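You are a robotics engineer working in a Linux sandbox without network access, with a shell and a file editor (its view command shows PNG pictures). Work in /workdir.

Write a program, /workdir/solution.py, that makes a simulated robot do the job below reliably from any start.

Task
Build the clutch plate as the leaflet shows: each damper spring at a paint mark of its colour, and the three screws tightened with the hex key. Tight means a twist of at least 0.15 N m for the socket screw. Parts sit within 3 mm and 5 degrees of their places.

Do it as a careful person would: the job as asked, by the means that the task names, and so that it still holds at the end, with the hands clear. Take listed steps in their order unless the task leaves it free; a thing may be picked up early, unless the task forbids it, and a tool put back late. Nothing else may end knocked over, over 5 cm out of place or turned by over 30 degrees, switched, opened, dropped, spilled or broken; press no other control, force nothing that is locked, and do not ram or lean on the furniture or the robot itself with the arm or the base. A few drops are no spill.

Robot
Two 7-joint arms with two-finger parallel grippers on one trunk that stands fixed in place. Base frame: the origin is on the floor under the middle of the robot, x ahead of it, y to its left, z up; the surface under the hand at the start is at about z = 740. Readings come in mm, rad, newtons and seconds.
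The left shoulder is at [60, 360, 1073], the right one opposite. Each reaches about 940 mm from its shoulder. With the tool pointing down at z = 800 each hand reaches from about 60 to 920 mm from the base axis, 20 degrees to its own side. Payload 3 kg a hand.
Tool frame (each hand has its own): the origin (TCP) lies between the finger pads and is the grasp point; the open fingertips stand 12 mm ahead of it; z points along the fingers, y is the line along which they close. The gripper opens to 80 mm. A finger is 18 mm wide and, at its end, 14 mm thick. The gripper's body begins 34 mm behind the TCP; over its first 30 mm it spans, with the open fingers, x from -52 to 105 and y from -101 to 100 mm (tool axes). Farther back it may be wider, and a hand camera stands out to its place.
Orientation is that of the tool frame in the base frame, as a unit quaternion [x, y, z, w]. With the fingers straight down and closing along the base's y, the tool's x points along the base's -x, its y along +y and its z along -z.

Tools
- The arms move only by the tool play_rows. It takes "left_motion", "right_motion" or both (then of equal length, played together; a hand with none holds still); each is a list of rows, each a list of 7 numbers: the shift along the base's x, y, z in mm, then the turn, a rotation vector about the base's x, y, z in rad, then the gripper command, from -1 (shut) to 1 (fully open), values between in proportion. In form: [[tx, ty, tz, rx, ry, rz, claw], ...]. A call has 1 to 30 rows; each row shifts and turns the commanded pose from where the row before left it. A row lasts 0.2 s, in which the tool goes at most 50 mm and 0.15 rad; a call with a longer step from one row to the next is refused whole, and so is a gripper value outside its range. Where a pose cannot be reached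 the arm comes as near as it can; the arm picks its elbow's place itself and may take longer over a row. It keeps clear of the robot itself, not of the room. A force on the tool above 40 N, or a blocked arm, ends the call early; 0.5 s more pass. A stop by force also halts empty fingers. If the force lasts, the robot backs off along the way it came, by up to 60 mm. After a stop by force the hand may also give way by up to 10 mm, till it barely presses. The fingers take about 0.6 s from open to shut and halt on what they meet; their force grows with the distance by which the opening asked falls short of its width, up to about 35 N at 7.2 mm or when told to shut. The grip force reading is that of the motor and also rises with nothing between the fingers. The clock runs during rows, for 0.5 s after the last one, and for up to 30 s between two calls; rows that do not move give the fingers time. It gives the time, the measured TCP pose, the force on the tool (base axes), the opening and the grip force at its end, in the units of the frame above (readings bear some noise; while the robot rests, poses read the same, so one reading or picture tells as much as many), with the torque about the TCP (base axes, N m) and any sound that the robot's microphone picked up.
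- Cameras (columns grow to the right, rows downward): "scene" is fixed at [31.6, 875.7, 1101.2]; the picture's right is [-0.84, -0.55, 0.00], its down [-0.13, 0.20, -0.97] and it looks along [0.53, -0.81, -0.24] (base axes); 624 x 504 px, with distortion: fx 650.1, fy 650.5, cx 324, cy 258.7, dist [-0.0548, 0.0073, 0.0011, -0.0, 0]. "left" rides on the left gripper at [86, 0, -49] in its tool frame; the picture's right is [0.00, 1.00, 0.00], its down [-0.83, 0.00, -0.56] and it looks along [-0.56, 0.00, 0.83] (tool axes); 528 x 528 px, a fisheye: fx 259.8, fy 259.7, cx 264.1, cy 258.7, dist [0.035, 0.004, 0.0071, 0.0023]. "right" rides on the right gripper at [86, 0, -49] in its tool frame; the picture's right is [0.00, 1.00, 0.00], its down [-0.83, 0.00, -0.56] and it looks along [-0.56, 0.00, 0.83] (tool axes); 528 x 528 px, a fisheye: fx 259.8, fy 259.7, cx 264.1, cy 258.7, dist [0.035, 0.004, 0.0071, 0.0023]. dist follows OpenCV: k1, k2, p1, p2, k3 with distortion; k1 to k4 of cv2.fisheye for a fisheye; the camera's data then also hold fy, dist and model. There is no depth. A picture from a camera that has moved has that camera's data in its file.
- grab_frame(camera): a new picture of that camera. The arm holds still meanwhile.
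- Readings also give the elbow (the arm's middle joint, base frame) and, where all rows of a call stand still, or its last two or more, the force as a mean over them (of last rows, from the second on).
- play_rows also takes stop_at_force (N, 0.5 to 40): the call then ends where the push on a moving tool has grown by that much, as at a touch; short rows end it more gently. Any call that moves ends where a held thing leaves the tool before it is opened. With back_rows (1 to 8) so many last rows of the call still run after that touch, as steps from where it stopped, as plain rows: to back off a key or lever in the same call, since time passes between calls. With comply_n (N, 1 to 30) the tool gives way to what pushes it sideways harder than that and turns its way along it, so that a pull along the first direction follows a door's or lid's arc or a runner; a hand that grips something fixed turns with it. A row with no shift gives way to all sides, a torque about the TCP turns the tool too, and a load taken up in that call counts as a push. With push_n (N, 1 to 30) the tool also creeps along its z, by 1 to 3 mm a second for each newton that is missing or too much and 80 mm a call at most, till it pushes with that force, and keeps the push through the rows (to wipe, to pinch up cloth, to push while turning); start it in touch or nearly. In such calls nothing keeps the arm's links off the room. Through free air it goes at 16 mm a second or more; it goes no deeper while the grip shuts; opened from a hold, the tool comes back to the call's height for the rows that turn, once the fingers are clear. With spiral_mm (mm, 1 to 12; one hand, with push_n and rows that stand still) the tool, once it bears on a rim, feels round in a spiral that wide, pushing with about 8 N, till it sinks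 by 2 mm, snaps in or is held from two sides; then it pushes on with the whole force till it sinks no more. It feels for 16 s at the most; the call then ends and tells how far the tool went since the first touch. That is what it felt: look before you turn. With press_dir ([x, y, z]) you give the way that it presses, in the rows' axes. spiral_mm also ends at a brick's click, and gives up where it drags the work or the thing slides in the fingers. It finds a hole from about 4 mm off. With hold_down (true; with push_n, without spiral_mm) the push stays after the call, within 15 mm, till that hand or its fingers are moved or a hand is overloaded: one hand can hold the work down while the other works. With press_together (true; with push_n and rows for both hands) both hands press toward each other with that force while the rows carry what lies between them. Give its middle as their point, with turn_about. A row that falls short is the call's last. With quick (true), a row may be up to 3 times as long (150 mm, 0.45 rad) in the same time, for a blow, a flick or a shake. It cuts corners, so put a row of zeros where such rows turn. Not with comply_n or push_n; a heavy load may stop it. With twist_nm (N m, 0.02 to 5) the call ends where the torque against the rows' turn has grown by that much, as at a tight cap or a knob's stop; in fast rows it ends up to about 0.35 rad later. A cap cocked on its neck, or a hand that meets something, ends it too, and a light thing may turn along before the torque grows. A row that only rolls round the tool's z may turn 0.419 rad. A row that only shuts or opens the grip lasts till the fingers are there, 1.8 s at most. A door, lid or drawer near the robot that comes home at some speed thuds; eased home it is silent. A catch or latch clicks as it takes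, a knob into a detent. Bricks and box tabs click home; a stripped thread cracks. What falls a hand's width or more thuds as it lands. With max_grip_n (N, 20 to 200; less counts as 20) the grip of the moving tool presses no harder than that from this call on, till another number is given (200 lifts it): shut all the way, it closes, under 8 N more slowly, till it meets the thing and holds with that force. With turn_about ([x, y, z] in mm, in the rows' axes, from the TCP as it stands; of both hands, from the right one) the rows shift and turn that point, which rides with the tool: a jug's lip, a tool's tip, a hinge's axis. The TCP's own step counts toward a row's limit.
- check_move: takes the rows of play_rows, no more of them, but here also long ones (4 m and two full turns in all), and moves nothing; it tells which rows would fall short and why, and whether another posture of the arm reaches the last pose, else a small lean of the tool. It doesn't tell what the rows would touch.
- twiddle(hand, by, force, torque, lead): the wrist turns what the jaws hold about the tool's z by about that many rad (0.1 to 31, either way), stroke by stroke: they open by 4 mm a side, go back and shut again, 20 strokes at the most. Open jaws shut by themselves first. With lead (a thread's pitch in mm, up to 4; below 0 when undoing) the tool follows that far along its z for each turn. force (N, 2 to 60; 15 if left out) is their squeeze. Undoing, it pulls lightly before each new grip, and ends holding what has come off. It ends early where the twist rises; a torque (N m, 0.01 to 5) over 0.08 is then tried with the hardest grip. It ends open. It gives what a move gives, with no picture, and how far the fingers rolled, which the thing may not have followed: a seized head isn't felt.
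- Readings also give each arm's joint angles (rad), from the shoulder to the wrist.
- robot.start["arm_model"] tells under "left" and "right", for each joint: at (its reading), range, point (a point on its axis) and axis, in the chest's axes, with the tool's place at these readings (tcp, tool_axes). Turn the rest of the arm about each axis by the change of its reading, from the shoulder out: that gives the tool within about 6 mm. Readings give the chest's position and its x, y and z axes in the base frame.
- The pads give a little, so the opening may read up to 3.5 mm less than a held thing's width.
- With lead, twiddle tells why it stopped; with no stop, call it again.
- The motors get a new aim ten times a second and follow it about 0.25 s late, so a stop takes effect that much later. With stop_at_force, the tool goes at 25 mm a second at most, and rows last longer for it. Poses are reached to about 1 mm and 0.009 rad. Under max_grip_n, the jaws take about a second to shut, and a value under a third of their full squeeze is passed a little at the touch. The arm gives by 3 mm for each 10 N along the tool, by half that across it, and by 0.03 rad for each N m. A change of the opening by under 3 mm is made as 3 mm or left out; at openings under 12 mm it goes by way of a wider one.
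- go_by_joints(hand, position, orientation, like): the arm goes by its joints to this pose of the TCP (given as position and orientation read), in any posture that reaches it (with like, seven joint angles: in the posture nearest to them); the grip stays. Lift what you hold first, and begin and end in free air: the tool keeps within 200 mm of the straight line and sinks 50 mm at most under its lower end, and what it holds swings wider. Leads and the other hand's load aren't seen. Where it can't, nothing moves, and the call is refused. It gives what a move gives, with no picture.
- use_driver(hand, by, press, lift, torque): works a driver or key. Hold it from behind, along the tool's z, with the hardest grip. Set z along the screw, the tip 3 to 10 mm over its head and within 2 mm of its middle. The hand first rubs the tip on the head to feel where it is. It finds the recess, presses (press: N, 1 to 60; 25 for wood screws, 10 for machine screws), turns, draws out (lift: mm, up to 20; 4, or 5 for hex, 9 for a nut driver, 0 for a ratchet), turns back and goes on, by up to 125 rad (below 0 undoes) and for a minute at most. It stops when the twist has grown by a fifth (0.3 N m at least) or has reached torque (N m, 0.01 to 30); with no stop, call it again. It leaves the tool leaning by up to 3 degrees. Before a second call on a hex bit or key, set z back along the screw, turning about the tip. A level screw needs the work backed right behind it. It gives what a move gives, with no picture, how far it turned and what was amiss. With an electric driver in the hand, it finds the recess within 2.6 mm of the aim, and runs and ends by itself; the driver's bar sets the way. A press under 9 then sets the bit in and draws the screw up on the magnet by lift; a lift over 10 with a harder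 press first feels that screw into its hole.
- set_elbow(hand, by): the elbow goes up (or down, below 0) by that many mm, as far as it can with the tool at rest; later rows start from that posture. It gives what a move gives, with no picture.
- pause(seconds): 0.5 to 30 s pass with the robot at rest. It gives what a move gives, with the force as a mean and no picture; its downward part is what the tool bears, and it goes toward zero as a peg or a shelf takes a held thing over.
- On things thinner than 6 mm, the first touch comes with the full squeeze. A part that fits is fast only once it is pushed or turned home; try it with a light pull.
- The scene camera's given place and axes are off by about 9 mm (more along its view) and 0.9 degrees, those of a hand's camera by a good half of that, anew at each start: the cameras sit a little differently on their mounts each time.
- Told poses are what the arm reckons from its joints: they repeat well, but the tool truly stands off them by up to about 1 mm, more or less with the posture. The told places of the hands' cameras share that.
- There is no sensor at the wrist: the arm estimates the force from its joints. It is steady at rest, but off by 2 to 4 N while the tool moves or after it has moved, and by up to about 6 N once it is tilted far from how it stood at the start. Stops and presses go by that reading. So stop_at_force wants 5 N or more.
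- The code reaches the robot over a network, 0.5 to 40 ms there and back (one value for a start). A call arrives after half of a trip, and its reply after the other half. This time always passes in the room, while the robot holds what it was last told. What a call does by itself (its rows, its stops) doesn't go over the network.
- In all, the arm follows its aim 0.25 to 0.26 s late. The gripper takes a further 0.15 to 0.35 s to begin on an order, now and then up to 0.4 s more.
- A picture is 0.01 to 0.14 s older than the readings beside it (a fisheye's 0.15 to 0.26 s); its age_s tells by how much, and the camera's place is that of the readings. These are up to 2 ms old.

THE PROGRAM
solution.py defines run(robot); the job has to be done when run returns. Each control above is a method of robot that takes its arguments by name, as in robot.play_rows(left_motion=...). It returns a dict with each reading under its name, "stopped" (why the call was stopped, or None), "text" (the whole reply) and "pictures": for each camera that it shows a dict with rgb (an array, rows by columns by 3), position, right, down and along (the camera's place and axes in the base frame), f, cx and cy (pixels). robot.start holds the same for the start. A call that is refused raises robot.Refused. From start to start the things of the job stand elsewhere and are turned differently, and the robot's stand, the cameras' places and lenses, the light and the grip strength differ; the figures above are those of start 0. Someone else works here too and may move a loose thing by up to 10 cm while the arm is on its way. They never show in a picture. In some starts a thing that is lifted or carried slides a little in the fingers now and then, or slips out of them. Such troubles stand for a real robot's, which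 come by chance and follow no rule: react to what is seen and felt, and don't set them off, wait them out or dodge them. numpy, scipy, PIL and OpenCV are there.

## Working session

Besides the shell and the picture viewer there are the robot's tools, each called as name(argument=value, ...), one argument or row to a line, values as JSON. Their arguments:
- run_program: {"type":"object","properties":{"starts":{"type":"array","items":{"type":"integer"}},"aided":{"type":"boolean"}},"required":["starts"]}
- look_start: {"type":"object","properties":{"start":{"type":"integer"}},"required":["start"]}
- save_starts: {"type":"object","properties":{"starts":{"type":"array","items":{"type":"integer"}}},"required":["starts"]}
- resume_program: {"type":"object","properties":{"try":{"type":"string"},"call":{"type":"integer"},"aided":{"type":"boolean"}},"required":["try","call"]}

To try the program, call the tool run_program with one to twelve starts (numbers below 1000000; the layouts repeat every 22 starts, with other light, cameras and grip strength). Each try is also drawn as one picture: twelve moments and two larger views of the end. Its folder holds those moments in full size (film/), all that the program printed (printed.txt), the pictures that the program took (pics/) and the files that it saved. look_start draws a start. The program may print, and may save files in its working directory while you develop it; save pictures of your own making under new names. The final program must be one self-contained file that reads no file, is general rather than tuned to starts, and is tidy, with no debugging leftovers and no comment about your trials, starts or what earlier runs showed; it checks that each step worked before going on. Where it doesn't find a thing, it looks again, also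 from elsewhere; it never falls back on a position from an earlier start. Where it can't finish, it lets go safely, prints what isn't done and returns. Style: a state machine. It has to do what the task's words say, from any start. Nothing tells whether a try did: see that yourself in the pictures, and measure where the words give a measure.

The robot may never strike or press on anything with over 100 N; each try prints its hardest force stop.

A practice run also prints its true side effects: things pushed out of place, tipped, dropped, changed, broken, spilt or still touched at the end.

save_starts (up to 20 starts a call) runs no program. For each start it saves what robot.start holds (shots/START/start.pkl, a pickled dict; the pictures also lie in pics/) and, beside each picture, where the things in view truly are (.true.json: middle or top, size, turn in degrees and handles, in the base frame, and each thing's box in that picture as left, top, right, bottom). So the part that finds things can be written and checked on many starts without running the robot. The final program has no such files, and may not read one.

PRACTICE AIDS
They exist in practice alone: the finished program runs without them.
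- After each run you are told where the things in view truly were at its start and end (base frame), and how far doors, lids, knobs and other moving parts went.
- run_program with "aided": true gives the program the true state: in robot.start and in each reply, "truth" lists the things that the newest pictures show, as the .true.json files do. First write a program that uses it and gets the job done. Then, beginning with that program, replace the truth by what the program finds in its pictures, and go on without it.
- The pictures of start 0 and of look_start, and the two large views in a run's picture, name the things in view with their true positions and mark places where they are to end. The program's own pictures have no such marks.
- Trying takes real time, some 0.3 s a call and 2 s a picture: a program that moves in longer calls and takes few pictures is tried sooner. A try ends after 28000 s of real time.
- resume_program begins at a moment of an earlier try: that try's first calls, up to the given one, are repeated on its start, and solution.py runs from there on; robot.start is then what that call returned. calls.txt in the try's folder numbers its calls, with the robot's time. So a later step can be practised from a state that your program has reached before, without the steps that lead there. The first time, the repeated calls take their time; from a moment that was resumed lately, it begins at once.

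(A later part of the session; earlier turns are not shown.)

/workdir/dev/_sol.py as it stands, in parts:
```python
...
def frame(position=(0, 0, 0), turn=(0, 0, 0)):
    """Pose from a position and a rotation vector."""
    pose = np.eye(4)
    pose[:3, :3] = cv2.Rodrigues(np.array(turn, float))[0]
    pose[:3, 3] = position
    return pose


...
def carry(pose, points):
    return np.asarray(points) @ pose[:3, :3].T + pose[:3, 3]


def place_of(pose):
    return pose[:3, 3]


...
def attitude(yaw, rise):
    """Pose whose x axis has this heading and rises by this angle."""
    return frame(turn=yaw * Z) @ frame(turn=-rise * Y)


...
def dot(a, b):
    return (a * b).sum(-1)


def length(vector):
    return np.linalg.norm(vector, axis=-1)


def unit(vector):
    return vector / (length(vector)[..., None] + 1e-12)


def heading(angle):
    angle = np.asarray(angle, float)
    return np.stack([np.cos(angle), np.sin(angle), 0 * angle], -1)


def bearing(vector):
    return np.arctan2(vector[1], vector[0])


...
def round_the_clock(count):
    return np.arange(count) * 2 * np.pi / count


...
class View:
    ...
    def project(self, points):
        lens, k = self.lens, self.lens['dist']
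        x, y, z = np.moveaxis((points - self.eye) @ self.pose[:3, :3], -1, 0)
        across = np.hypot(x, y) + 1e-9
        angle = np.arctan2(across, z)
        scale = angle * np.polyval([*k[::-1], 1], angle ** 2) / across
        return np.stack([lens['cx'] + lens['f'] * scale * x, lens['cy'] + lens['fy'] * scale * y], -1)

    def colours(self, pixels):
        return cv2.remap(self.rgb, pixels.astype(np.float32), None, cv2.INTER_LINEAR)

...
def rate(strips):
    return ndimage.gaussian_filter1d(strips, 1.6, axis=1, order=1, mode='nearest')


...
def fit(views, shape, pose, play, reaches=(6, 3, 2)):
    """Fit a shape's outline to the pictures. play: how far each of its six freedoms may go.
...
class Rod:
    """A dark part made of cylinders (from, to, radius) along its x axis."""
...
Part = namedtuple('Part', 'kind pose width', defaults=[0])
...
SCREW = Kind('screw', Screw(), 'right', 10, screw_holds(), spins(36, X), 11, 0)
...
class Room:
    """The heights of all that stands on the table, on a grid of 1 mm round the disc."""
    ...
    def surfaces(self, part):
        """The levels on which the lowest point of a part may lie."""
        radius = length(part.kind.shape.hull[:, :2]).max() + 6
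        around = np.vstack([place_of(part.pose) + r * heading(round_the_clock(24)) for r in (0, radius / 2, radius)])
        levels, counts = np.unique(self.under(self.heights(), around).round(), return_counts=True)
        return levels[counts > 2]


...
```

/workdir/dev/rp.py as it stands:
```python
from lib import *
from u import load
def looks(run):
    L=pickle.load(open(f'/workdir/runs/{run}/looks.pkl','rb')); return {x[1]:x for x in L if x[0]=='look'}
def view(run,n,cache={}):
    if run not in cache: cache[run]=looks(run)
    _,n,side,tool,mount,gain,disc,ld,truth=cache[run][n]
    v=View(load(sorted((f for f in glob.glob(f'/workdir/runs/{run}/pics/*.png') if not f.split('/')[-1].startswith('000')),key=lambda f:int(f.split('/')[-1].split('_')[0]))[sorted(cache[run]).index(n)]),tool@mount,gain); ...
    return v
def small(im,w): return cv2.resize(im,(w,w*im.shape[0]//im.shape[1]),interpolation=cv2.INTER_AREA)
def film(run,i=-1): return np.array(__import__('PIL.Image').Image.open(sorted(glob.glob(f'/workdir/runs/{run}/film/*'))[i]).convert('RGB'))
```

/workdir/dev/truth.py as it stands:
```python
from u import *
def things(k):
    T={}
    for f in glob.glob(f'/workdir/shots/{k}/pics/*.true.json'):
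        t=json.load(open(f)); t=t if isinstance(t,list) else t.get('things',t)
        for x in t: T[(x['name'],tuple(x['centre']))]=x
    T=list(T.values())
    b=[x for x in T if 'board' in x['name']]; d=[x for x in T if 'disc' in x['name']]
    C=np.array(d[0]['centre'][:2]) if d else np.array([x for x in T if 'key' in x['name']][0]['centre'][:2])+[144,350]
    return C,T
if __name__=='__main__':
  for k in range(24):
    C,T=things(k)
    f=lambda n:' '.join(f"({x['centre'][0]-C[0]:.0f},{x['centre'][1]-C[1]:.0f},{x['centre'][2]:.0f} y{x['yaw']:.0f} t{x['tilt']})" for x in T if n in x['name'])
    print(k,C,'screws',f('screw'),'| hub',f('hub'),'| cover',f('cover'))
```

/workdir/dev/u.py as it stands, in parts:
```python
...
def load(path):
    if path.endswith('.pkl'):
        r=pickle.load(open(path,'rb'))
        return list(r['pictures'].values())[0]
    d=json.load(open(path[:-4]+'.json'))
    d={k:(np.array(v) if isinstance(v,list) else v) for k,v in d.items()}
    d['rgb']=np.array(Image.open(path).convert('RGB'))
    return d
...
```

View /workdir/v/a.png

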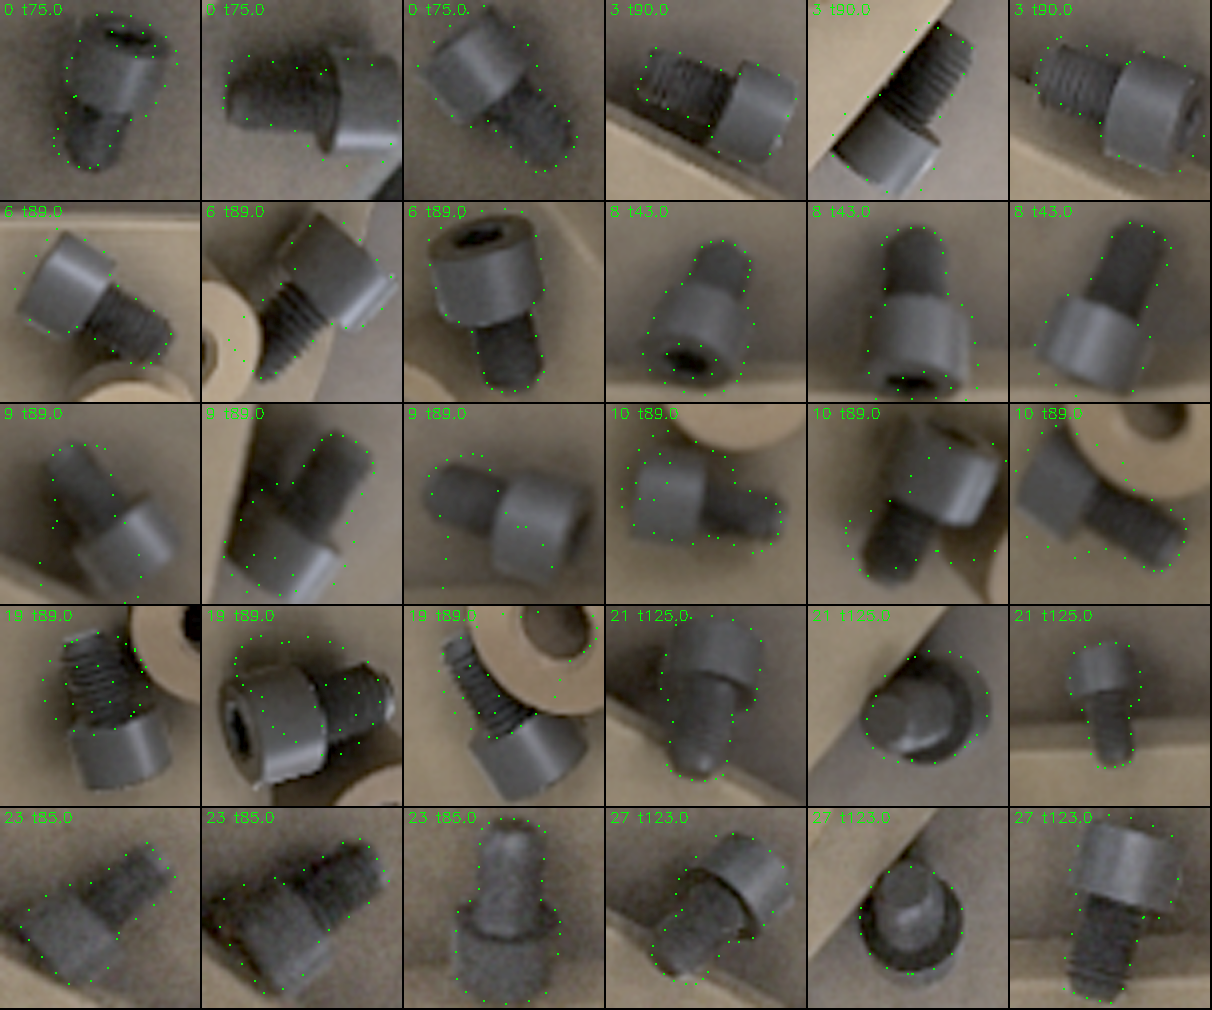

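```bash
cd /workdir/dev; cat > t32.py <<'E'
from rp import *
from numpy.lib.stride_tricks import sliding_window_view
C=pickle.load(open('cases2.pkl','rb'))
def sphere(n): return [attitude(2.39996*i, np.arcsin(1-2*i/(n-1))) for i in range(n)]
TURNS=sphere(260)
P=dict(k=0.7,hp=2.2,sig=0.8,c=0.02,neg=0.3,inner=1,socket=3.2,bias=0.15,o=1.5,prior=1,step=0.6,rs=3.8,rh=6.4,tip=-9.7,top=9.8,pw=0)
def ring_(x,r,A,eye):
    q=x*X+r*A; sight=unit(eye-q); m=np.cross(np.cross(X,A),sight); return q,unit(m*np.sign(dot(m,A))[:,None])
class Sc(Screw):
    def __init__(s): Rod.__init__(s,(P['tip'],2,P['rs']),(2,P['top'],P['rh'])); s.tint=np.float32((1,0,-P['k']))
    def outline(s,eye):
        p,n=super().outline(eye); e=unit(eye)
        if P['socket'] and e[0]>0.4:
            q,m=ring_(10,P['socket'],s.AROUND[::2],eye); p,n=np.vstack([p,q]),np.vstack([n,m])
        if P['inner'] and e[0]<0.7:
            A=s.AROUND[s.AROUND@unit(eye*[0,1,1])>(0.75 if e[0]>0 else 0.3)]; q=2*X+6.5*A; sight=unit(eye-q); m=np.cross(np.cross(X,A),sight); m=unit(m*np.sign(m[:,:1]))
            p,n=np.vstack([p,q]),np.vstack([n,m])
        return p,n
    def sharpness(s,strips):
        t=strips@s.tint; r=rate(t)
        if P['hp']: r=r-ndimage.gaussian_filter1d(t,5,axis=1,order=1,mode='nearest')
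        r=r/(strips.mean((1,2))[:,None]+10); return np.maximum(r,-P['neg']*r)*1.5
def search(views,shape,centre,levels,turns=TURNS):
    step,c,bias=P['step'],P['c'],P['bias']
    ticks=np.arange(-8,8.1,0.8); flat=np.stack(np.meshgrid(ticks,ticks,levels),-1).reshape(-1,3)
    pre=[]; W=int(17/step); R=int(13/step)
    for v in views:
        s=unit(v.eye-centre); a=unit(np.cross(s,X+0.1*Y)); axes=np.c_[a,np.cross(s,a)]
        t=np.arange(-W-R,W+R+1)*step
        col=v.colours(v.project(centre+t[:,None,None]*axes[:,0]+t[None,:,None]*axes[:,1])); tone=col@shape.tint
        if P['hp']: tone=tone-ndimage.gaussian_filter(tone,P['hp']/step)
        g=np.dstack([ndimage.gaussian_filter(tone,P['sig'],order=o) for o in ((1,0),(0,1))])/step/(ndimage.gaussian_filter(col.mean(2),3)+10)[...,None]
        resp=[]
        for w in heading(round_the_clock(16)):
            r=g@w[:2]; o=g@[-w[1],w[0]]; r=r/(np.hypot(r,P['o']*o)+c)
            if P['pw']: r=r*np.abs(r)
            resp.append(np.maximum(r,-P['neg']*r)-bias)
        pre.append((v,axes,s,length(v.eye-centre),sliding_window_view(np.float32(resp),(2*W+1,2*W+1),(1,2))))
    best=[]
    for T in turns:
        sc=0; n=0; places=flat+[0,0,-carry(T,shape.hull)[:,2].min()-centre[2]]
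        for v,axes,s,D,win in pre:
            cells=np.clip(((places@axes)*(D/(D-places@s))[:,None]/step).round().astype(int)+W,0,2*W)
            p,m=shape.outline((v.eye-centre)@T[:3,:3]); B=T[:3,:3].T@axes
            ij=(p@B/step).round().astype(int)+R; k=(bearing((m@B).T)*8/np.pi).round().astype(int)%16
            sc=sc+win[k,ij[:,0],ij[:,1]].sum(0)[cells[:,0],cells[:,1]]; n+=len(p)
        j=sc.argmax(); best.append((sc[j]/n+bias,sc[j]/len(views),frame(centre+places[j])@T))
    return max(best,key=lambda b:b[1])
tilt=lambda p: 90-np.degrees(np.arcsin(p[2,0]*.99999))
if __name__=='__main__':
    P0=dict(P)
    for arg in sys.argv[1:]:
        rng=np.random.default_rng(0); P.update(P0); P.update(eval(f'dict({arg})'))
        sh=Sc(); out=[]; t0=time.time(); E=[]
        for i,c in enumerate(C):
            if c['tilt']==0: continue
            q,s,p0=search(c['views'],sh,c['centre']+rng.uniform(-3,3,3),[740.3,752.3])
            p,f=fit(c['views'],sh,p0,(2,2,2,0,15,15),(3,2,2)); c['pose']=p
            E.append([tilt(p0)-c['tilt'],tilt(p)-c['tilt'],*(place_of(p)-c['centre']),q,f])
            if max(abs(E[-1][0])/2,abs(E[-1][1]))>5: out.append(f"{i}:{q:.2f}/{f:.2f}/{length(place_of(p)-c['centre']):.1f}/{E[-1][0]:.0f}/{E[-1][1]:.0f}")
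        print(arg,round(time.time()-t0),np.mean(E,0),np.std(E,0),' '.join(out))
    pickle.dump(C,open('cases2.pkl','wb'))
E
(python3 t32.py "" hp=0 neg=0 neg=0.8 inner=0 k=0.5 > o1 &  python3 t32.py k=0.85 c=0.05 c=0.01 pw=1 hp=1.3 k=0,neg=1,pw=1 > o2; wait); cat o1 o2
```

```text
 25 [-0.56 -1.37 -0.17  0.11  0.63  0.55  0.61] [5.82 2.57 0.43 0.32 0.51 0.05 0.1 ] 10:0.45/0.43/1.4/-20/-10
hp=0 24 [-4.01 -3.39 -0.2   0.16  0.75  0.67  0.52] [9.05 7.48 0.49 0.33 0.65 0.05 0.12] 3:0.60/0.54/0.8/-15/-1 9:0.62/0.31/0.8/-12/-8 10:0.58/0.21/2.7/-30/-30 23:0.62/0.33/1.7/-17/-14
neg=0 23 [-0.04 -1.28 -0.14  0.1   0.68  0.53  0.6 ] [5.39 2.73 0.42 0.31 0.51 0.06 0.1 ] 23:0.47/0.44/1.3/-17/-11
neg=0.8 24 [ 0.13 -0.84 -0.15  0.13  0.61  0.58  0.65] [6.48 1.98 0.44 0.33 0.53 0.05 0.08] 10:0.49/0.51/1.3/-20/-5 21:0.51/0.64/1.3/12/2
inner=0 23 [-2.26 -2.18 -0.17  0.12  0.75  0.56  0.61] [7.05 5.84 0.45 0.34 0.63 0.06 0.12] 10:0.48/0.38/2.5/-20/-20 16:0.56/0.56/1.2/5/6 23:0.50/0.37/1.4/-17/-14 25:0.65/0.77/0.5/-10/-4
k=0.5 25 [-2.26 -2.12 -0.14  0.04  0.65  0.57  0.64] [7.05 3.91 0.41 0.34 0.49 0.06 0.1 ] 10:0.47/0.44/1.9/-20/-10 23:0.52/0.44/1.1/-17/-14 25:0.65/0.78/0.6/-10/-3
k=0.85 23 [-0.74 -0.75 -0.1   0.16  0.8   0.5   0.5 ] [7.58 4.81 0.55 0.51 0.66 0.05 0.08] 10:0.45/0.39/1.3/-20/-4 21:0.45/0.39/2.7/12/14 23:0.46/0.47/1.2/-17/-11
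c=0.05 24 [-0.02 -1.09 -0.17  0.12  0.61  0.42  0.61] [4.23 1.56 0.43 0.31 0.52 0.04 0.1 ] 25:0.49/0.72/0.5/-10/-3
c=0.01 25 [-0.56 -1.37 -0.17  0.11  0.63  0.62  0.61] [5.82 2.57 0.43 0.32 0.51 0.06 0.1 ] 10:0.50/0.43/1.4/-20/-10
pw=1 24 [-0.02 -1.14 -0.17  0.13  0.62  0.38  0.61] [4.23 1.64 0.43 0.31 0.52 0.05 0.09] 25:0.45/0.73/0.6/-10/-3
hp=1.3 25 [-0.04 -1.32 -0.14  0.11  0.7   0.48  0.6 ] [5.39 2.78 0.42 0.32 0.52 0.05 0.09] 23:0.43/0.44/1.3/-17/-11
k=0,neg=1,pw=1 26 [-1.42 -1.91 -0.08  0.07  0.6   0.51  0.68] [6.94 3.6  0.44 0.31 0.49 0.04 0.08] 10:0.44/0.52/1.3/-20/-6 19:0.47/0.68/0.8/2/-6 23:0.47/0.49/1.1/-17/-15
```

```bash
cd /workdir/dev; cat > t33.py <<'E'
from t32 import *
import t32
P.update(eval(f'dict({sys.argv[1]})')); sh=Sc()
D=pickle.load(open('cases.pkl','rb')); seen=set(); out=[]; F=[]
for i,c in enumerate(D):
    t=c['truth']; key=(c['run'],tuple((place_of(c['rough'])[:2]/12).round()))
    if key in seen or (t and t['centre'][2]==763): continue
    seen.add(key); room=Room(c['views'][0].disc)
    q,s,p0=search(c['views'][:2],sh,place_of(c['rough']),room.surfaces(Part(SCREW,c['rough'])))
    p,f=fit(c['views'][:2],sh,p0,(2,2,2,0,15,15),(3,2,2))
    if t: out.append(f"{i}:{q:.2f}/{f:.2f}/{length(place_of(p)-t['centre']):.1f}/{tilt(p)-t['tilt']:.0f}")
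    else: F.append((round(q,2),round(f,2),i,*(place_of(p)-place_of(room.disc)).round().astype(int).tolist()))
print(sys.argv[1],' '.join(out)); print(len(F),' '.join(f'{a:.2f}/{b:.2f}/{r}' for a,b,*r in sorted(F)[::-1][:10]))
E
(python3 t32.py c=0.05,neg=1 c=0.05,neg=1,k=0.5 c=0.05,neg=0.6,k=0.6 c=0.08,neg=0.6,k=0.6 c=0.05,neg=1,k=0.6,step=0.8,sig=0.7 > o1 &  python3 t33.py c=0.05,neg=1,k=0.6 > o2;  python3 t33.py c=0.05,neg=0.3,k=0.6 >> o2; wait); cat o1 o2
```

```text
c=0.05,neg=1 25 [ 0.35  0.72 -0.57  0.52  0.78  0.45  0.63] [8.38 6.87 2.03 1.83 0.91 0.04 0.1 ] 10:0.39/0.52/1.3/-20/-5 19:0.47/0.38/12.4/22/28 21:0.39/0.60/1.3/12/2
c=0.05,neg=1,k=0.5 23 [ 0.35  0.88 -0.6   0.57  0.74  0.5   0.67] [8.38 7.29 2.04 1.87 0.9  0.04 0.1 ] 10:0.44/0.49/1.5/-20/-8 19:0.51/0.44/12.6/22/30 21:0.43/0.66/1.2/12/1
c=0.05,neg=0.6,k=0.6 23 [-0.02 -0.59 -0.13  0.14  0.58  0.46  0.66] [4.23 1.17 0.42 0.32 0.52 0.04 0.07] 25:0.53/0.75/0.7/-10/-2
c=0.08,neg=0.6,k=0.6 25 [-0.02 -0.59 -0.13  0.14  0.58  0.38  0.66] [4.23 1.17 0.42 0.32 0.52 0.04 0.07] 25:0.45/0.75/0.7/-10/-2
c=0.05,neg=1,k=0.6,step=0.8,sig=0.7 20 [-0.22 -1.22 -0.01  0.09  0.68  0.46  0.66] [5.31 2.48 0.62 0.3  0.56 0.04 0.1 ] 10:0.46/0.55/1.1/-10/-3 18:0.40/0.42/2.7/-9/-8 21:0.40/0.62/1.0/12/3
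c=0.05,neg=1,k=0.6 2:0.51/0.71/0.5/-0 4:0.50/0.69/0.6/-5 13:0.51/0.41/6.7/-2 28:0.55/0.80/0.3/-1 53:0.54/0.66/0.5/-4 54:0.41/0.68/1.0/0 55:0.53/0.73/1.2/-0 58:0.46/0.70/0.6/-3 64:0.52/0.81/1.0/-3 79:0.51/0.75/0.9/1 85:0.47/0.76/1.2/-1 94:0.41/0.71/0.5/0 95:0.40/0.59/1.1/-18
47 0.43/0.36/[115, 36, -36, 9] 0.43/0.30/[92, -54, 19, 13] 0.43/0.29/[29, -12, -54, 11] 0.42/0.27/[61, 36, -35, 10] 0.42/0.25/[35, -14, 50, 11] 0.42/0.23/[123, -53, 21, 6] 0.41/0.26/[3, -14, -54, 12] 0.41/0.21/[41, 37, -32, 6] 0.40/0.49/[87, -8, -53, 7] 0.40/0.31/[63, 45, -20, 9]
c=0.05,neg=0.3,k=0.6 2:0.50/0.64/0.5/-1 4:0.48/0.72/0.7/-5 13:0.34/0.35/10.7/-38 28:0.54/0.79/0.4/-1 53:0.54/0.70/0.6/-4 54:0.38/0.63/1.0/-0 55:0.47/0.57/1.0/1 58:0.45/0.64/0.5/-3 64:0.49/0.79/1.0/-3 79:0.45/0.64/0.9/1 85:0.44/0.68/1.6/-1 94:0.32/0.65/0.4/1 95:0.35/0.39/12.4/29
47 0.34/0.37/[33, -54, 17, 10] 0.33/0.33/[24, -92, -249, -20] 0.33/0.26/[109, -73, -291, -11] 0.33/0.25/[20, -68, -288, -12] 0.32/0.48/[91, -43, -38, 14] 0.32/0.43/[92, -54, 16, 9] 0.32/0.27/[142, -91, -249, -17] 0.32/0.23/[29, -12, -54, 11] 0.31/0.48/[87, -14, -53, 8] 0.31/0.30/[123, -53, 15, 8]
```

```bash
cd /workdir/runs; for r in 008_start0 009_start0 010_start0 013_start0; do echo == $r; ls $r | head -20 | tr '\n' ' '; echo; tail -n 32 $r/printed.txt | cut -c1-260; done; tail -n 25 010_start0/calls.txt | cut -c1-200
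```

```text
== 008_start0
calls.txt film film.png k0.pkl k1.pkl k2.pkl k3.pkl k4.pkl k5.pkl k6.pkl k7.pkl k8.pkl k9.pkl pics printed.txt solution.py 
fine right [ 404.3 -158.3  790. ] [[-0.5, 0.4], [0.3, -0.4], [0.3, -0.4], [-0.3, 0.5], [-0.3, 0.5]] [-0.1  0.6  0. ] [0.    0.    0.003]
k0 [([359.0, -36.0, 750.0], 148.0, 180, [740.0, 760.0]), ([405.0, -158.0, 763.0], -90.0, 0, [753.0, 773.0]), ([357.0, -198.0, 750.0], -165.0, 180, [740.0, 760.0])]
right [ 404.3 -158.3  778.5] [-0.3  0.3  0.7] [0.    0.    0.003] None [-1.3, 0.1, 0.4]
grip right 0 12.1 34.9 None [-1.3, 0.2, -0.1]
right [ 404.3 -158.3  794.5] [-0.1  0.3  0.4] [0.    0.    0.003] None [-2.2, 0.4, -2.6]
right [ 404.3 -158.3  854.5] [-0.5  0.5  0.1] [0.    0.    0.003] None [-2.0, 0.5, -2.2]
k1 [([359.0, -36.0, 750.0], 148.0, 180, [740.0, 760.0]), ([405.0, -158.0, 840.0], -90.0, 0, [830.0, 850.0]), ([357.0, -198.0, 750.0], -165.0, 180, [740.0, 760.0])]
joints right [476.2  69.6 870. ] [ 0.3 -0.1 -0.3] [0.    0.    0.003] [0.768, 0.429, 0.033, 2.04, -0.023, 0.672, 0.466] [206.8, -213.9, 1326.0] None
fine right [476.2  69.6 825. ] [[-0.3, -0.4], [0.2, 0.0]] [-0.2  0.  -0.1] [0.    0.    0.003]
k2 [([359.0, -36.0, 750.0], 148.0, 180, [740.0, 760.0]), ([477.0, 70.0, 810.0], -90.0, 0, [800.0, 820.0]), ([357.0, -198.0, 750.0], -165.0, 180, [740.0, 760.0])]
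right [476.2  69.6 813. ] [-0.5  0.2  2.4] [0.    0.    0.003] stopped in row 8 (right hand): the force on the tool changed by as much as was asked; the commanded pose now lies on the row's line, as far along as the tool got [-1.5, 1.5, -0.9]
k3 [([359.0, -36.0, 750.0], 148.0, 180, [740.0, 760.0]), ([477.0, 70.0, 800.0], -88.0, 0, [790.0, 810.0]), ([357.0, -198.0, 750.0], -165.0, 180, [740.0, 760.0])]
[475.7, 69.8, 815.4]
twiddle ['clock: 344.0', 'right_position: [476.5, 70.1, 815.1]', 'right_orientation: [-0.157, 0.988, 0.002, -0.002]', 'right_ft_force: [-1.0, 1.1, -1.9]', 'right_mean force: [-0.96, 1.16, -1.8]', 'right_moment: [-0.06, 0.08, -0.12]', 'right_width: 20.7', 'righ
k4 [([359.0, -36.0, 750.0], 148.0, 180, [740.0, 760.0]), ([477.0, 70.0, 799.0], -81.0, 0, [789.0, 809.0]), ([357.0, -198.0, 750.0], -165.0, 180, [740.0, 760.0])]
grip right 26 25.8 0.0 None [-0.9, 1.1, -1.7]
right [476.5  70.1 865.1] [ 0.1 -0.3 -0.4] [-0.002 -0.     0.   ] None [-1.4, 1.0, -2.0]
k5 [([359.0, -36.0, 750.0], 148.0, 180, [740.0, 760.0]), ([477.0, 70.0, 799.0], -81.0, 0, [789.0, 809.0]), ([357.0, -198.0, 750.0], -165.0, 180, [740.0, 760.0])]
joints right [ 402.3 -280.3  930. ] [-0.2  0.  -0.4] [ 0.003 -0.     0.003] [0.244, -0.347, -0.017, 2.859, -0.005, 0.63, -1.342] [31.0, -369.0, 1397.9] None
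grip right 40 39.8 0.0 None [0.0, 0.0, -1.6]
fine right [ 402.3 -280.3  890. ] [[0.5, 0.4], [-0.4, -0.2], [-0.4, -0.1], [-0.4, -0.1], [-0.4, -0.1]] [-0.4 -0.6  0. ] [ 0.003 -0.     0.003]
k6 [([403.0, -280.0, 810.0], -86.0, 0, [752.0, 868.0])]
right [ 402.3 -280.3  860. ] [-0.1 -0.4 -0.2] [ 0.003 -0.     0.003] None [-1.2, 1.3, -0.6]
grip right 0 15.0 35.2 None [-1.1, 1.3, -0.6]
right [ 402.3 -280.3  910. ] [-0.7 -0.3  0. ] [ 0.003 -0.     0.003] None [-1.1, 1.0, -1.5]
right [ 402.3 -280.3  970. ] [-1.  -0.5 -0.2] [ 0.003 -0.     0.003] None [-1.7, 0.7, -1.6]
k7 [([402.0, -280.0, 920.0], -90.0, 0, [862.0, 978.0])]
joints right [476.2  69.6 970. ] [-0.   0.3 -0.4] [-0.002  0.002 -0.002] [0.775, 0.264, 0.03, 1.995, -0.01, 0.885, 0.81] [174.0, -244.9, 1357.1] None
fine right [476.2  69.6 926. ] [[0.2, 0.0]] [-0.2  0.   0. ] [-0.002  0.002 -0.002]
k8 [([359.0, -36.0, 750.0], 148.0, 180, [740.0, 760.0]), ([477.0, 70.0, 799.0], -81.0, 0, [789.0, 809.0]), ([357.0, -198.0, 750.0], -165.0, 180, [740.0, 760.0])]
use_driver ['clock: 423.6', 'right_position: [475.7, 68.4, 914.7]', 'right_orientation: [0.418, 0.908, 0.0, 0.001]', 'right_ft_force: [-0.1, 1.1, -1.3]', 'right_moment: [-0.23, -0.09, -0.23]', 'right_width: 14.6', 'right_gripper_force: 35.3', 'hardest press of
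k9 [([359.0, -36.0, 750.0], 148.0, 180, [740.0, 760.0]), ([477.0, 70.0, 797.0], -136.0, 0, [787.0, 807.0]), ([357.0, -198.0, 750.0], -165.0, 180, [740.0, 760.0])]
== 009_start0
calls.txt film film.png k10.pkl k3.pkl k4.pkl k5.pkl k7.pkl k8.pkl k9.pkl l0.pkl l1.pkl l2.pkl m0.pkl m1.pkl m2.pkl pics printed.txt solution.py 
right [ 402.3 -280.3  860. ] [ 0.1  0.3 -0.2] [ 0.001  0.004 -0.001] None [-0.2, 0.6, -0.5]
grip right 0 15.0 35.1 None [-0.2, 0.6, -0.5]
right [ 402.3 -280.3  960. ] [0. 0. 0.] [ 0.001  0.004 -0.001] None [-1.6, 0.0, -3.7]
k7 [([403.0, -281.0, 910.0], -90.0, 0, [852.0, 968.0])]
joints right [476.2  69.6 970. ] [-0.4 -0.3  0. ] [-0.003  0.001 -0.002] [0.717, 0.262, 0.089, 1.998, -0.03, 0.883, -3.365] [177.1, -248.8, 1357.0] None
fine right [476.2  69.6 920. ] [[0.1, 0.2]] [-0.1 -0.2  0. ] [-0.003  0.001 -0.002]
k8 [([359.0, -36.0, 750.0], 148.0, 180, [740.0, 760.0]), ([477.0, 70.0, 800.0], -170.0, 0, [790.0, 810.0]), ([357.0, -198.0, 750.0], -165.0, 180, [740.0, 760.0])]
touch 338.0 [476.2, 69.9, 917.1] j7 -3.37 F [-0.9, -0.7, 5.6] M [-0.12, 0.19, -0.1] w 15.0 
seek 338.9 [476.2, 70.0, 917.0] j7 -3.183 F [-2.3, -0.9, 8.1] M [-0.21, -0.11, -0.2] w 15.0 
seek 339.8 [476.6, 70.4, 916.9] j7 -2.988 F [-3.1, 0.6, 9.9] M [-0.39, -0.03, -0.29] w 14.8 
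seek 340.7 [476.7, 70.4, 916.9] j7 -2.789 F [-0.2, 0.3, 11.1] M [-0.15, -0.04, -0.27] w 14.8 
seek 341.6 [477.6, 71.3, 916.9] j7 -2.597 F [-1.3, -0.1, 11.6] M [-0.24, -0.06, -0.44] w 14.8 
seek 342.5 [478.1, 71.3, 916.7] j7 -2.412 F [-0.9, 1.0, 12.6] M [-0.19, -0.13, -0.2] w 14.8 
seek 343.4 [478.3, 71.4, 916.3] j7 -2.241 F [-1.7, -0.6, 14.1] M [-0.03, -0.06, -0.1] w 14.8 
k9 [([478.0, 71.0, 868.0], -8.0, 2, [808.0, 927.0])]
turn 345.9 [478.0, 70.8, 915.2] j7 1.531 F [-0.9, -0.4, 15.6] M [-0.24, -0.02, -0.23] w 14.6 
k10 [([359.0, -36.0, 750.0], 148.0, 180, [740.0, 760.0]), ([477.0, 70.0, 800.0], 114.0, 0, [790.0, 810.0]), ([357.0, -198.0, 750.0], -165.0, 180, [740.0, 760.0])]
back 349.9 [475.7, 69.5, 915.7] j7 -3.428 F [-0.8, 0.2, -2.0] M [-0.14, 0.04, -0.24] w 14.6 
l0 [([478.0, 71.0, 869.0], 63.0, 3, [809.0, 928.0])]
in 351.0 [477.1, 70.8, 914.9] j7 -3.437 F [-2.5, -1.3, 13.7] M [-0.12, 0.13, -0.23] w 14.6 
turn 352.6 [477.0, 71.9, 914.9] j7 -2.093 F [-0.4, 0.7, -1.1] M [-0.2, 0.17, -0.1] w 14.8 stopped in row 4 (right hand): the torque grew by the amount asked; the commanded pose is now the measured one
m0 [([359.0, -36.0, 750.0], 148.0, 180, [740.0, 760.0]), ([477.0, 70.0, 800.0], 114.0, 0, [790.0, 810.0]), ([357.0, -198.0, 750.0], -165.0, 180, [740.0, 760.0])]
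back 357.1 [477.4, 71.5, 923.7] j7 -3.634 F [-0.7, 0.2, -0.7] M [-0.05, 0.21, -0.15] w 14.6 
l1 [([478.0, 72.0, 876.0], 117.0, 0, [818.0, 934.0])]
in 358.2 [476.7, 71.2, 915.2] j7 -3.641 F [-0.2, -0.1, 0.6] M [-0.11, 0.25, -0.06] w 14.6 
turn 361.3 [477.1, 71.0, 914.1] j7 1.552 F [0.1, -0.9, -0.7] M [-0.2, 0.02, -0.11] w 14.6 
m1 [([359.0, -36.0, 750.0], 148.0, 180, [740.0, 760.0]), ([477.0, 70.0, 800.0], 111.0, 0, [790.0, 810.0]), ([357.0, -198.0, 750.0], -165.0, 180, [740.0, 760.0])]
back 365.7 [476.5, 71.5, 923.1] j7 -3.637 F [-1.6, 0.9, -2.1] M [-0.15, -0.26, -0.16] w 14.6 
l2 [([477.0, 71.0, 876.0], 117.0, 0, [818.0, 934.0])]
in 366.9 [476.4, 71.5, 914.8] j7 -3.644 F [-1.4, 0.1, 2.2] M [-0.22, -0.17, -0.11] w 14.6 
turn 370.4 [477.4, 71.4, 911.9] j7 1.581 F [-0.5, 0.6, -0.8] M [-0.17, 0.04, -0.21] w 14.6 
m2 [([359.0, -36.0, 750.0], 148.0, 180, [740.0, 760.0]), ([477.0, 70.0, 799.0], -148.0, 0, [789.0, 809.0]), ([357.0, -198.0, 750.0], -165.0, 180, [740.0, 760.0])]
== 010_start0
a.pkl b.pkl c.pkl calls.txt d.pkl e.pkl f.pkl film film.png pics printed.txt solution.py 
    a [([477.0, 70.0, 800.0], -170.0, 0, [790.0, 810.0]), ([477.0, 70.0, 871.0], 20.0, 0, [812.0, 929.0])]
near 338.8 [476.4, 69.7, 917.2] j -0.033 -2.695 F [-0.8, 1.4, -1.0] Mz -0.08 
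seek 340.2 [476.1, 69.9, 916.2] j -0.099 -2.119 F [-1.3, 0.2, 2.0] Mz -0.09 
seek 341.5 [475.8, 70.2, 916.0] j -0.169 -1.534 F [-0.7, 0.4, 5.6] Mz -0.41 
seek 342.9 [476.3, 70.2, 915.9] j -0.239 -0.962 F [-0.1, 1.6, 1.2] Mz -0.31 
seek 344.1 [476.3, 70.2, 915.7] j -0.311 -0.389 F [-1.1, 2.2, 2.3] Mz -0.25 
seek 345.6 [476.3, 69.9, 911.8] j -0.384 0.182 F [-0.3, 0.8, 3.8] Mz -0.17 
    b [([477.0, 70.0, 799.0], 65.0, 0, [789.0, 809.0]), ([477.0, 70.0, 863.0], -152.0, 0, [804.0, 921.0])]
seat 347.0 [476.3, 70.0, 911.8] j -0.384 0.182 F [-0.2, 0.4, 3.4] Mz -0.14 
    c [([477.0, 70.0, 799.0], 65.0, 0, [789.0, 809.0]), ([477.0, 70.0, 863.0], -152.0, 0, [804.0, 921.0])]
ease 347.7 [476.3, 70.0, 911.8] j -0.382 0.185 F [-1.2, 0.2, 2.0] Mz -0.15 
turn 349.0 [476.7, 69.6, 911.6] j -0.625 1.58 F [0.7, 0.8, 1.7] Mz -0.09 
    d [([477.0, 70.0, 799.0], -20.0, 0, [789.0, 809.0]), ([477.0, 70.0, 862.0], 122.0, 0, [804.0, 920.0])]
relax 349.7 [476.7, 69.8, 911.6] j -0.618 1.543 F [0.4, -0.1, 1.3] Mz -0.18 
    e [([477.0, 70.0, 799.0], -20.0, 0, [789.0, 809.0]), ([477.0, 70.0, 862.0], 124.0, 0, [804.0, 920.0])]
try 0 0 0 352.0 [476.7, 69.6, 912.7] j -0.616 1.541 F [-0.6, 0.2, -0.2] Mz -0.06 
try 0.5 0 0 356.2 [476.7, 69.6, 912.6] j -0.611 1.543 F [-1.6, 0.3, -0.7] Mz -0.14 
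try 1 0 0 360.4 [477.2, 69.5, 912.4] j -0.604 1.545 F [-1.2, 0.9, -1.2] Mz -0.04 
try -0.5 0 0 364.6 [475.8, 69.8, 916.2] j -0.604 1.553 F [-2.2, 0.3, 5.1] Mz 0.05 
try -1 0 0 368.9 [475.9, 69.9, 916.1] j -0.599 1.553 F [-0.8, -0.6, 4.2] Mz -0.11 
try 0 0.5 0 373.1 [476.6, 69.9, 916.0] j -0.593 1.555 F [-0.2, -0.4, 4.9] Mz -0.13 
try 0 1 0 377.2 [476.8, 71.2, 915.7] j -0.62 1.546 F [-1.8, -0.2, 4.2] Mz -0.25 
try 0 -0.5 0 381.5 [476.1, 68.6, 912.7] j -0.614 1.543 F [-0.2, 1.9, -1.9] Mz -0.15 
try 0 -1 0 385.7 [475.6, 68.7, 913.4] j -0.611 1.546 F [-1.2, 0.2, -1.8] Mz -0.16 
try 1.5 0 0 390.0 [478.0, 70.2, 915.4] j -0.606 1.55 F [-1.9, -0.9, 4.0] Mz -0.26 
try -1.5 0 0 394.2 [474.5, 69.7, 912.4] j -0.6 1.553 F [-1.5, 0.5, -0.3] Mz -0.03 
try 0 0 0.1 398.4 [475.9, 69.7, 912.4] j -0.576 1.463 F [-1.5, -0.1, -2.4] Mz -0.11 
try 0 0 -0.1 402.6 [476.7, 69.6, 912.9] j -0.63 1.635 F [-1.3, 1.9, -0.6] Mz -0.04 
try 0 0 0.25 406.9 [476.4, 69.3, 912.7] j -0.56 1.319 F [-1.5, 0.2, -0.6] Mz -0.13 
try 0 0 0.5 411.1 [476.3, 69.5, 912.5] j -0.529 1.077 F [-0.4, 0.5, -1.1] Mz -0.03 
try 0 0 0 415.2 [476.2, 69.2, 912.9] j -0.593 1.555 F [-2.3, 1.0, -2.4] Mz 0.14 
    f [([477.0, 70.0, 799.0], -20.0, 0, [789.0, 809.0]), ([472.0, 68.0, 862.0], 124.0, 5, [804.0, 921.0])]
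== 013_start0
calls.txt film film.png hand.pkl log.txt looks.pkl pics printed.txt solution.py states.pkl 
t=9 real=18 []
295 368.9 s play_rows
296 370.8 s play_rows
297 373.1 s play_rows
298 374.9 s play_rows
299 377.2 s play_rows
300 379.2 s play_rows
301 381.5 s play_rows
302 383.4 s play_rows
303 385.7 s play_rows
304 387.7 s play_rows
305 390.0 s play_rows
306 391.9 s play_rows
307 394.2 s play_rows
308 396.1 s play_rows
309 398.4 s play_rows
310 400.3 s play_rows
311 402.6 s play_rows
312 404.6 s play_rows
313 406.9 s play_rows
314 408.8 s play_rows
315 411.1 s play_rows
316 412.9 s play_rows
317 415.2 s play_rows
318 417.2 s play_rows
319 417.2 s grab_frame
```

```bash
cd /workdir/dev; cat t24.py; sed -n 1,60p fake.py; python3 t32.py c=0.06,neg=0.6,k=0.6
```

```text
from fake import *
deg=lambda p:round(np.degrees(slant_of(p)))
for k in map(int,sys.argv[1:]):
    job,r,C,T=setup(k); room=job.room; room.loose=[]; t0=time.time()
    room.built+=[Part(p.kind,room.disc@p.pose) for p in job.todo[:-4]]; job.todo=job.todo[-4:]
    out=f'{k}'
    for t in T:
        if 'screw' not in t['name']: continue
        out+=f" | t{t['tilt']}"
        for yaw in ((0,) if t['tilt'] in(0,180) else (np.pi,) if t['tilt']>100 else (0,) if t['tilt']<50 else (np.pi/2,-np.pi/2)):
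            part=Part(SCREW,frame(np.array(t['centre'])+.3*Z)@attitude(yaw,np.radians(90-t['tilt'])))
            for side in('right','left'):
                job.arm=job.arms[side]; g=job.grasp(part)
                if g.pose is not None:
                    rel=job.release(Part(SCREW,inverse(g.hold.pose),g.hold.width)); i=[h is g.hold for h in SCREW.holds].index(True)
                    out+=f" {side[0]}:{g.cost:.0f} h{i//6}.{i%6} s{deg(g.pose)}>{deg(rel.pose)}{'seat' if rel.part else 'stand' if rel.cost<14 else 'bed'}"; break
            else: out+=' NONE'
    job.arm=job.arms['right']; job.untightened=[room.disc@s.pose for s in job.todo[:3]]; H=room.heights(4)
    out+=' || '+' '.join(f"{np.degrees(job.arms[s].stroke(hand_pose(place_of(p)+15*Z),H)[1]):.0f}" for s in('right','left') for p in job.untightened)
    job.todo=job.todo[3:]; job.next_step(); g=job.grasp(room.loose[0]); load=Part(KEY,inverse(g.hold.pose),15)
    out+=f" key s{deg(g.pose)} "+' '.join(f"{np.degrees(job.arm.stroke(job.over_screw(p,load),H)[1]):.0f}" for p in job.untightened)
    print(out,round(time.time()-t0),flush=True)
"""offline planning check with a kinematic fake robot"""
from lib import *
from truth import things
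def setup(k):
    st=pickle.load(open(f'../shots/{k}/start.pkl','rb')); C,T=things(k)
    class R:
        start=st; Refused=KeyError; log=[]
        def reply(s):
            r={'stopped':None}
            for h,a in job.arms.items():
                r.update({h+'_position':place_of(s.p[h]),h+'_orientation':Rotation.from_matrix(s.p[h][:3,:3]).as_quat(),h+'_joint angles':s.q[h],h+'_width':a.opening if not a.load else a.load.width})
            return r
        def play_rows(s,**k):
            for h in job.arms:
                if h+'_motion' in k:
                    for row in k[h+'_motion']:
                        p=place_of(s.p[h])+row[:3]; s.p[h]=frame(turn=row[3:6])@s.p[h]; s.p[h][:3,3]=p
                    q,c=job.arms[h].postures(s.p[h]); c=c+length(q-s.q[h])**2
                    if np.isfinite(c).any(): s.q[h]=q[np.nanargmin(c)]
                    else: s.log.append(('unreach',h,place_of(s.p[h]).round()))
            return s.reply()
        def go_by_joints(s,hand,position,orientation,like):
            s.p[hand]=frame(position,Rotation.from_quat(orientation).as_rotvec()); s.q[hand]=np.array(like); s.level=position[2]; return s.reply()
        def pause(s,**k): return s.reply()
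        def grab_frame(s,camera): return st
    r=R(); job=Job(r); r.p={h:a.pose for h,a in job.arms.items()}; r.q={h:a.joints for h,a in job.arms.items()}
    job.room=Room(frame([*C,778.3]))
    for a in job.arms.values(): a.room=job.room; a.disc=job.room.disc
    job.todo=leaflet([RED_SPRING,YELLOW_SPRING]*3)
    K={'red damper':RED_SPRING,'yellow damper':YELLOW_SPRING,'hub':HUB,'cover':COVER,'washer':WASHER,'preload':BLUE_RING}
    for t in T:
        for n,kind in K.items():
            if n in t['name']:
                c=np.array(t['centre'],float); c[2]=c[2]+.3 if 'damper ' in n+' ' and 'spring' in t['name'] else t['foot_top_z'][0]+kind.rest+.3
                job.room.loose.append(Part(kind,frame(c,np.radians(t['yaw']+(0 if 'spring' in t['name'] else 90))*Z)))
    return job,r,C,T
tilt=lambda p:round(np.degrees(np.arccos(-p[2,2]*.999999)))
if __name__=='__main__':
  for k in map(int,sys.argv[1:]):
    job,r,C,T=setup(k); out=f'{k}'; t0=time.time()
    try:
        for side in('left','right'):
            arm=job.use(side)
            for yaw,aside in ((-1.2,0),(0,80),(0,-80),(1.2,0)): arm.look_at(job.room.at((0,aside),DISC_LEVEL),180,yaw,2)
        while job.todo:
            kind=job.todo[0].kind; arm=job.use(kind.side); out+=' | '+kind.name[:4]
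            arm.look_at(job.room.at(LOOKOUTS[kind.side][0],752),300)
            ch=[(job.grasp(p),p) for p in job.room.loose if p.kind is kind]
            if not ch: out+=' none'; job.todo.pop(0); continue
            (c,g,hold,_),p=min(ch,key=lambda c:c[0][0]); out+=f' {c:.1f}'
            arm.grip(hold.opening); arm.look_at(place_of(p.pose),150,bearing(-g[:3,0])); arm.travel(shifted(g,32*Z)); arm.glide(g)
            job.room.loose=[o for o in job.room.loose if o is not p]; arm.load=Part(kind,inverse(hold.pose),hold.width); arm.grip(0); arm.lift(30)
            rel=job.release(arm.load).pose; arm.travel(shifted(rel,kind.entry*Z)); out+=f' L{r.level:.0f}'+(f' t{tilt(g)},{tilt(rel)}' if tilt(g)+tilt(rel) else ''); arm.glide(rel); arm.load=None; arm.grip(hold.width+6); arm.lift(35)
            job.room.built.append(Part(kind,arm.disc@job.todo.pop(0).pose))
    except Exception as e: out+=f' EXC {e!r}'
    print(out,r.log[:2],round(time.time()-t0))
c=0.06,neg=0.6,k=0.6 21 [-0.02 -0.59 -0.13  0.14  0.58  0.43  0.66] [4.23 1.17 0.42 0.32 0.52 0.04 0.07] 25:0.50/0.75/0.7/-10/-2
```

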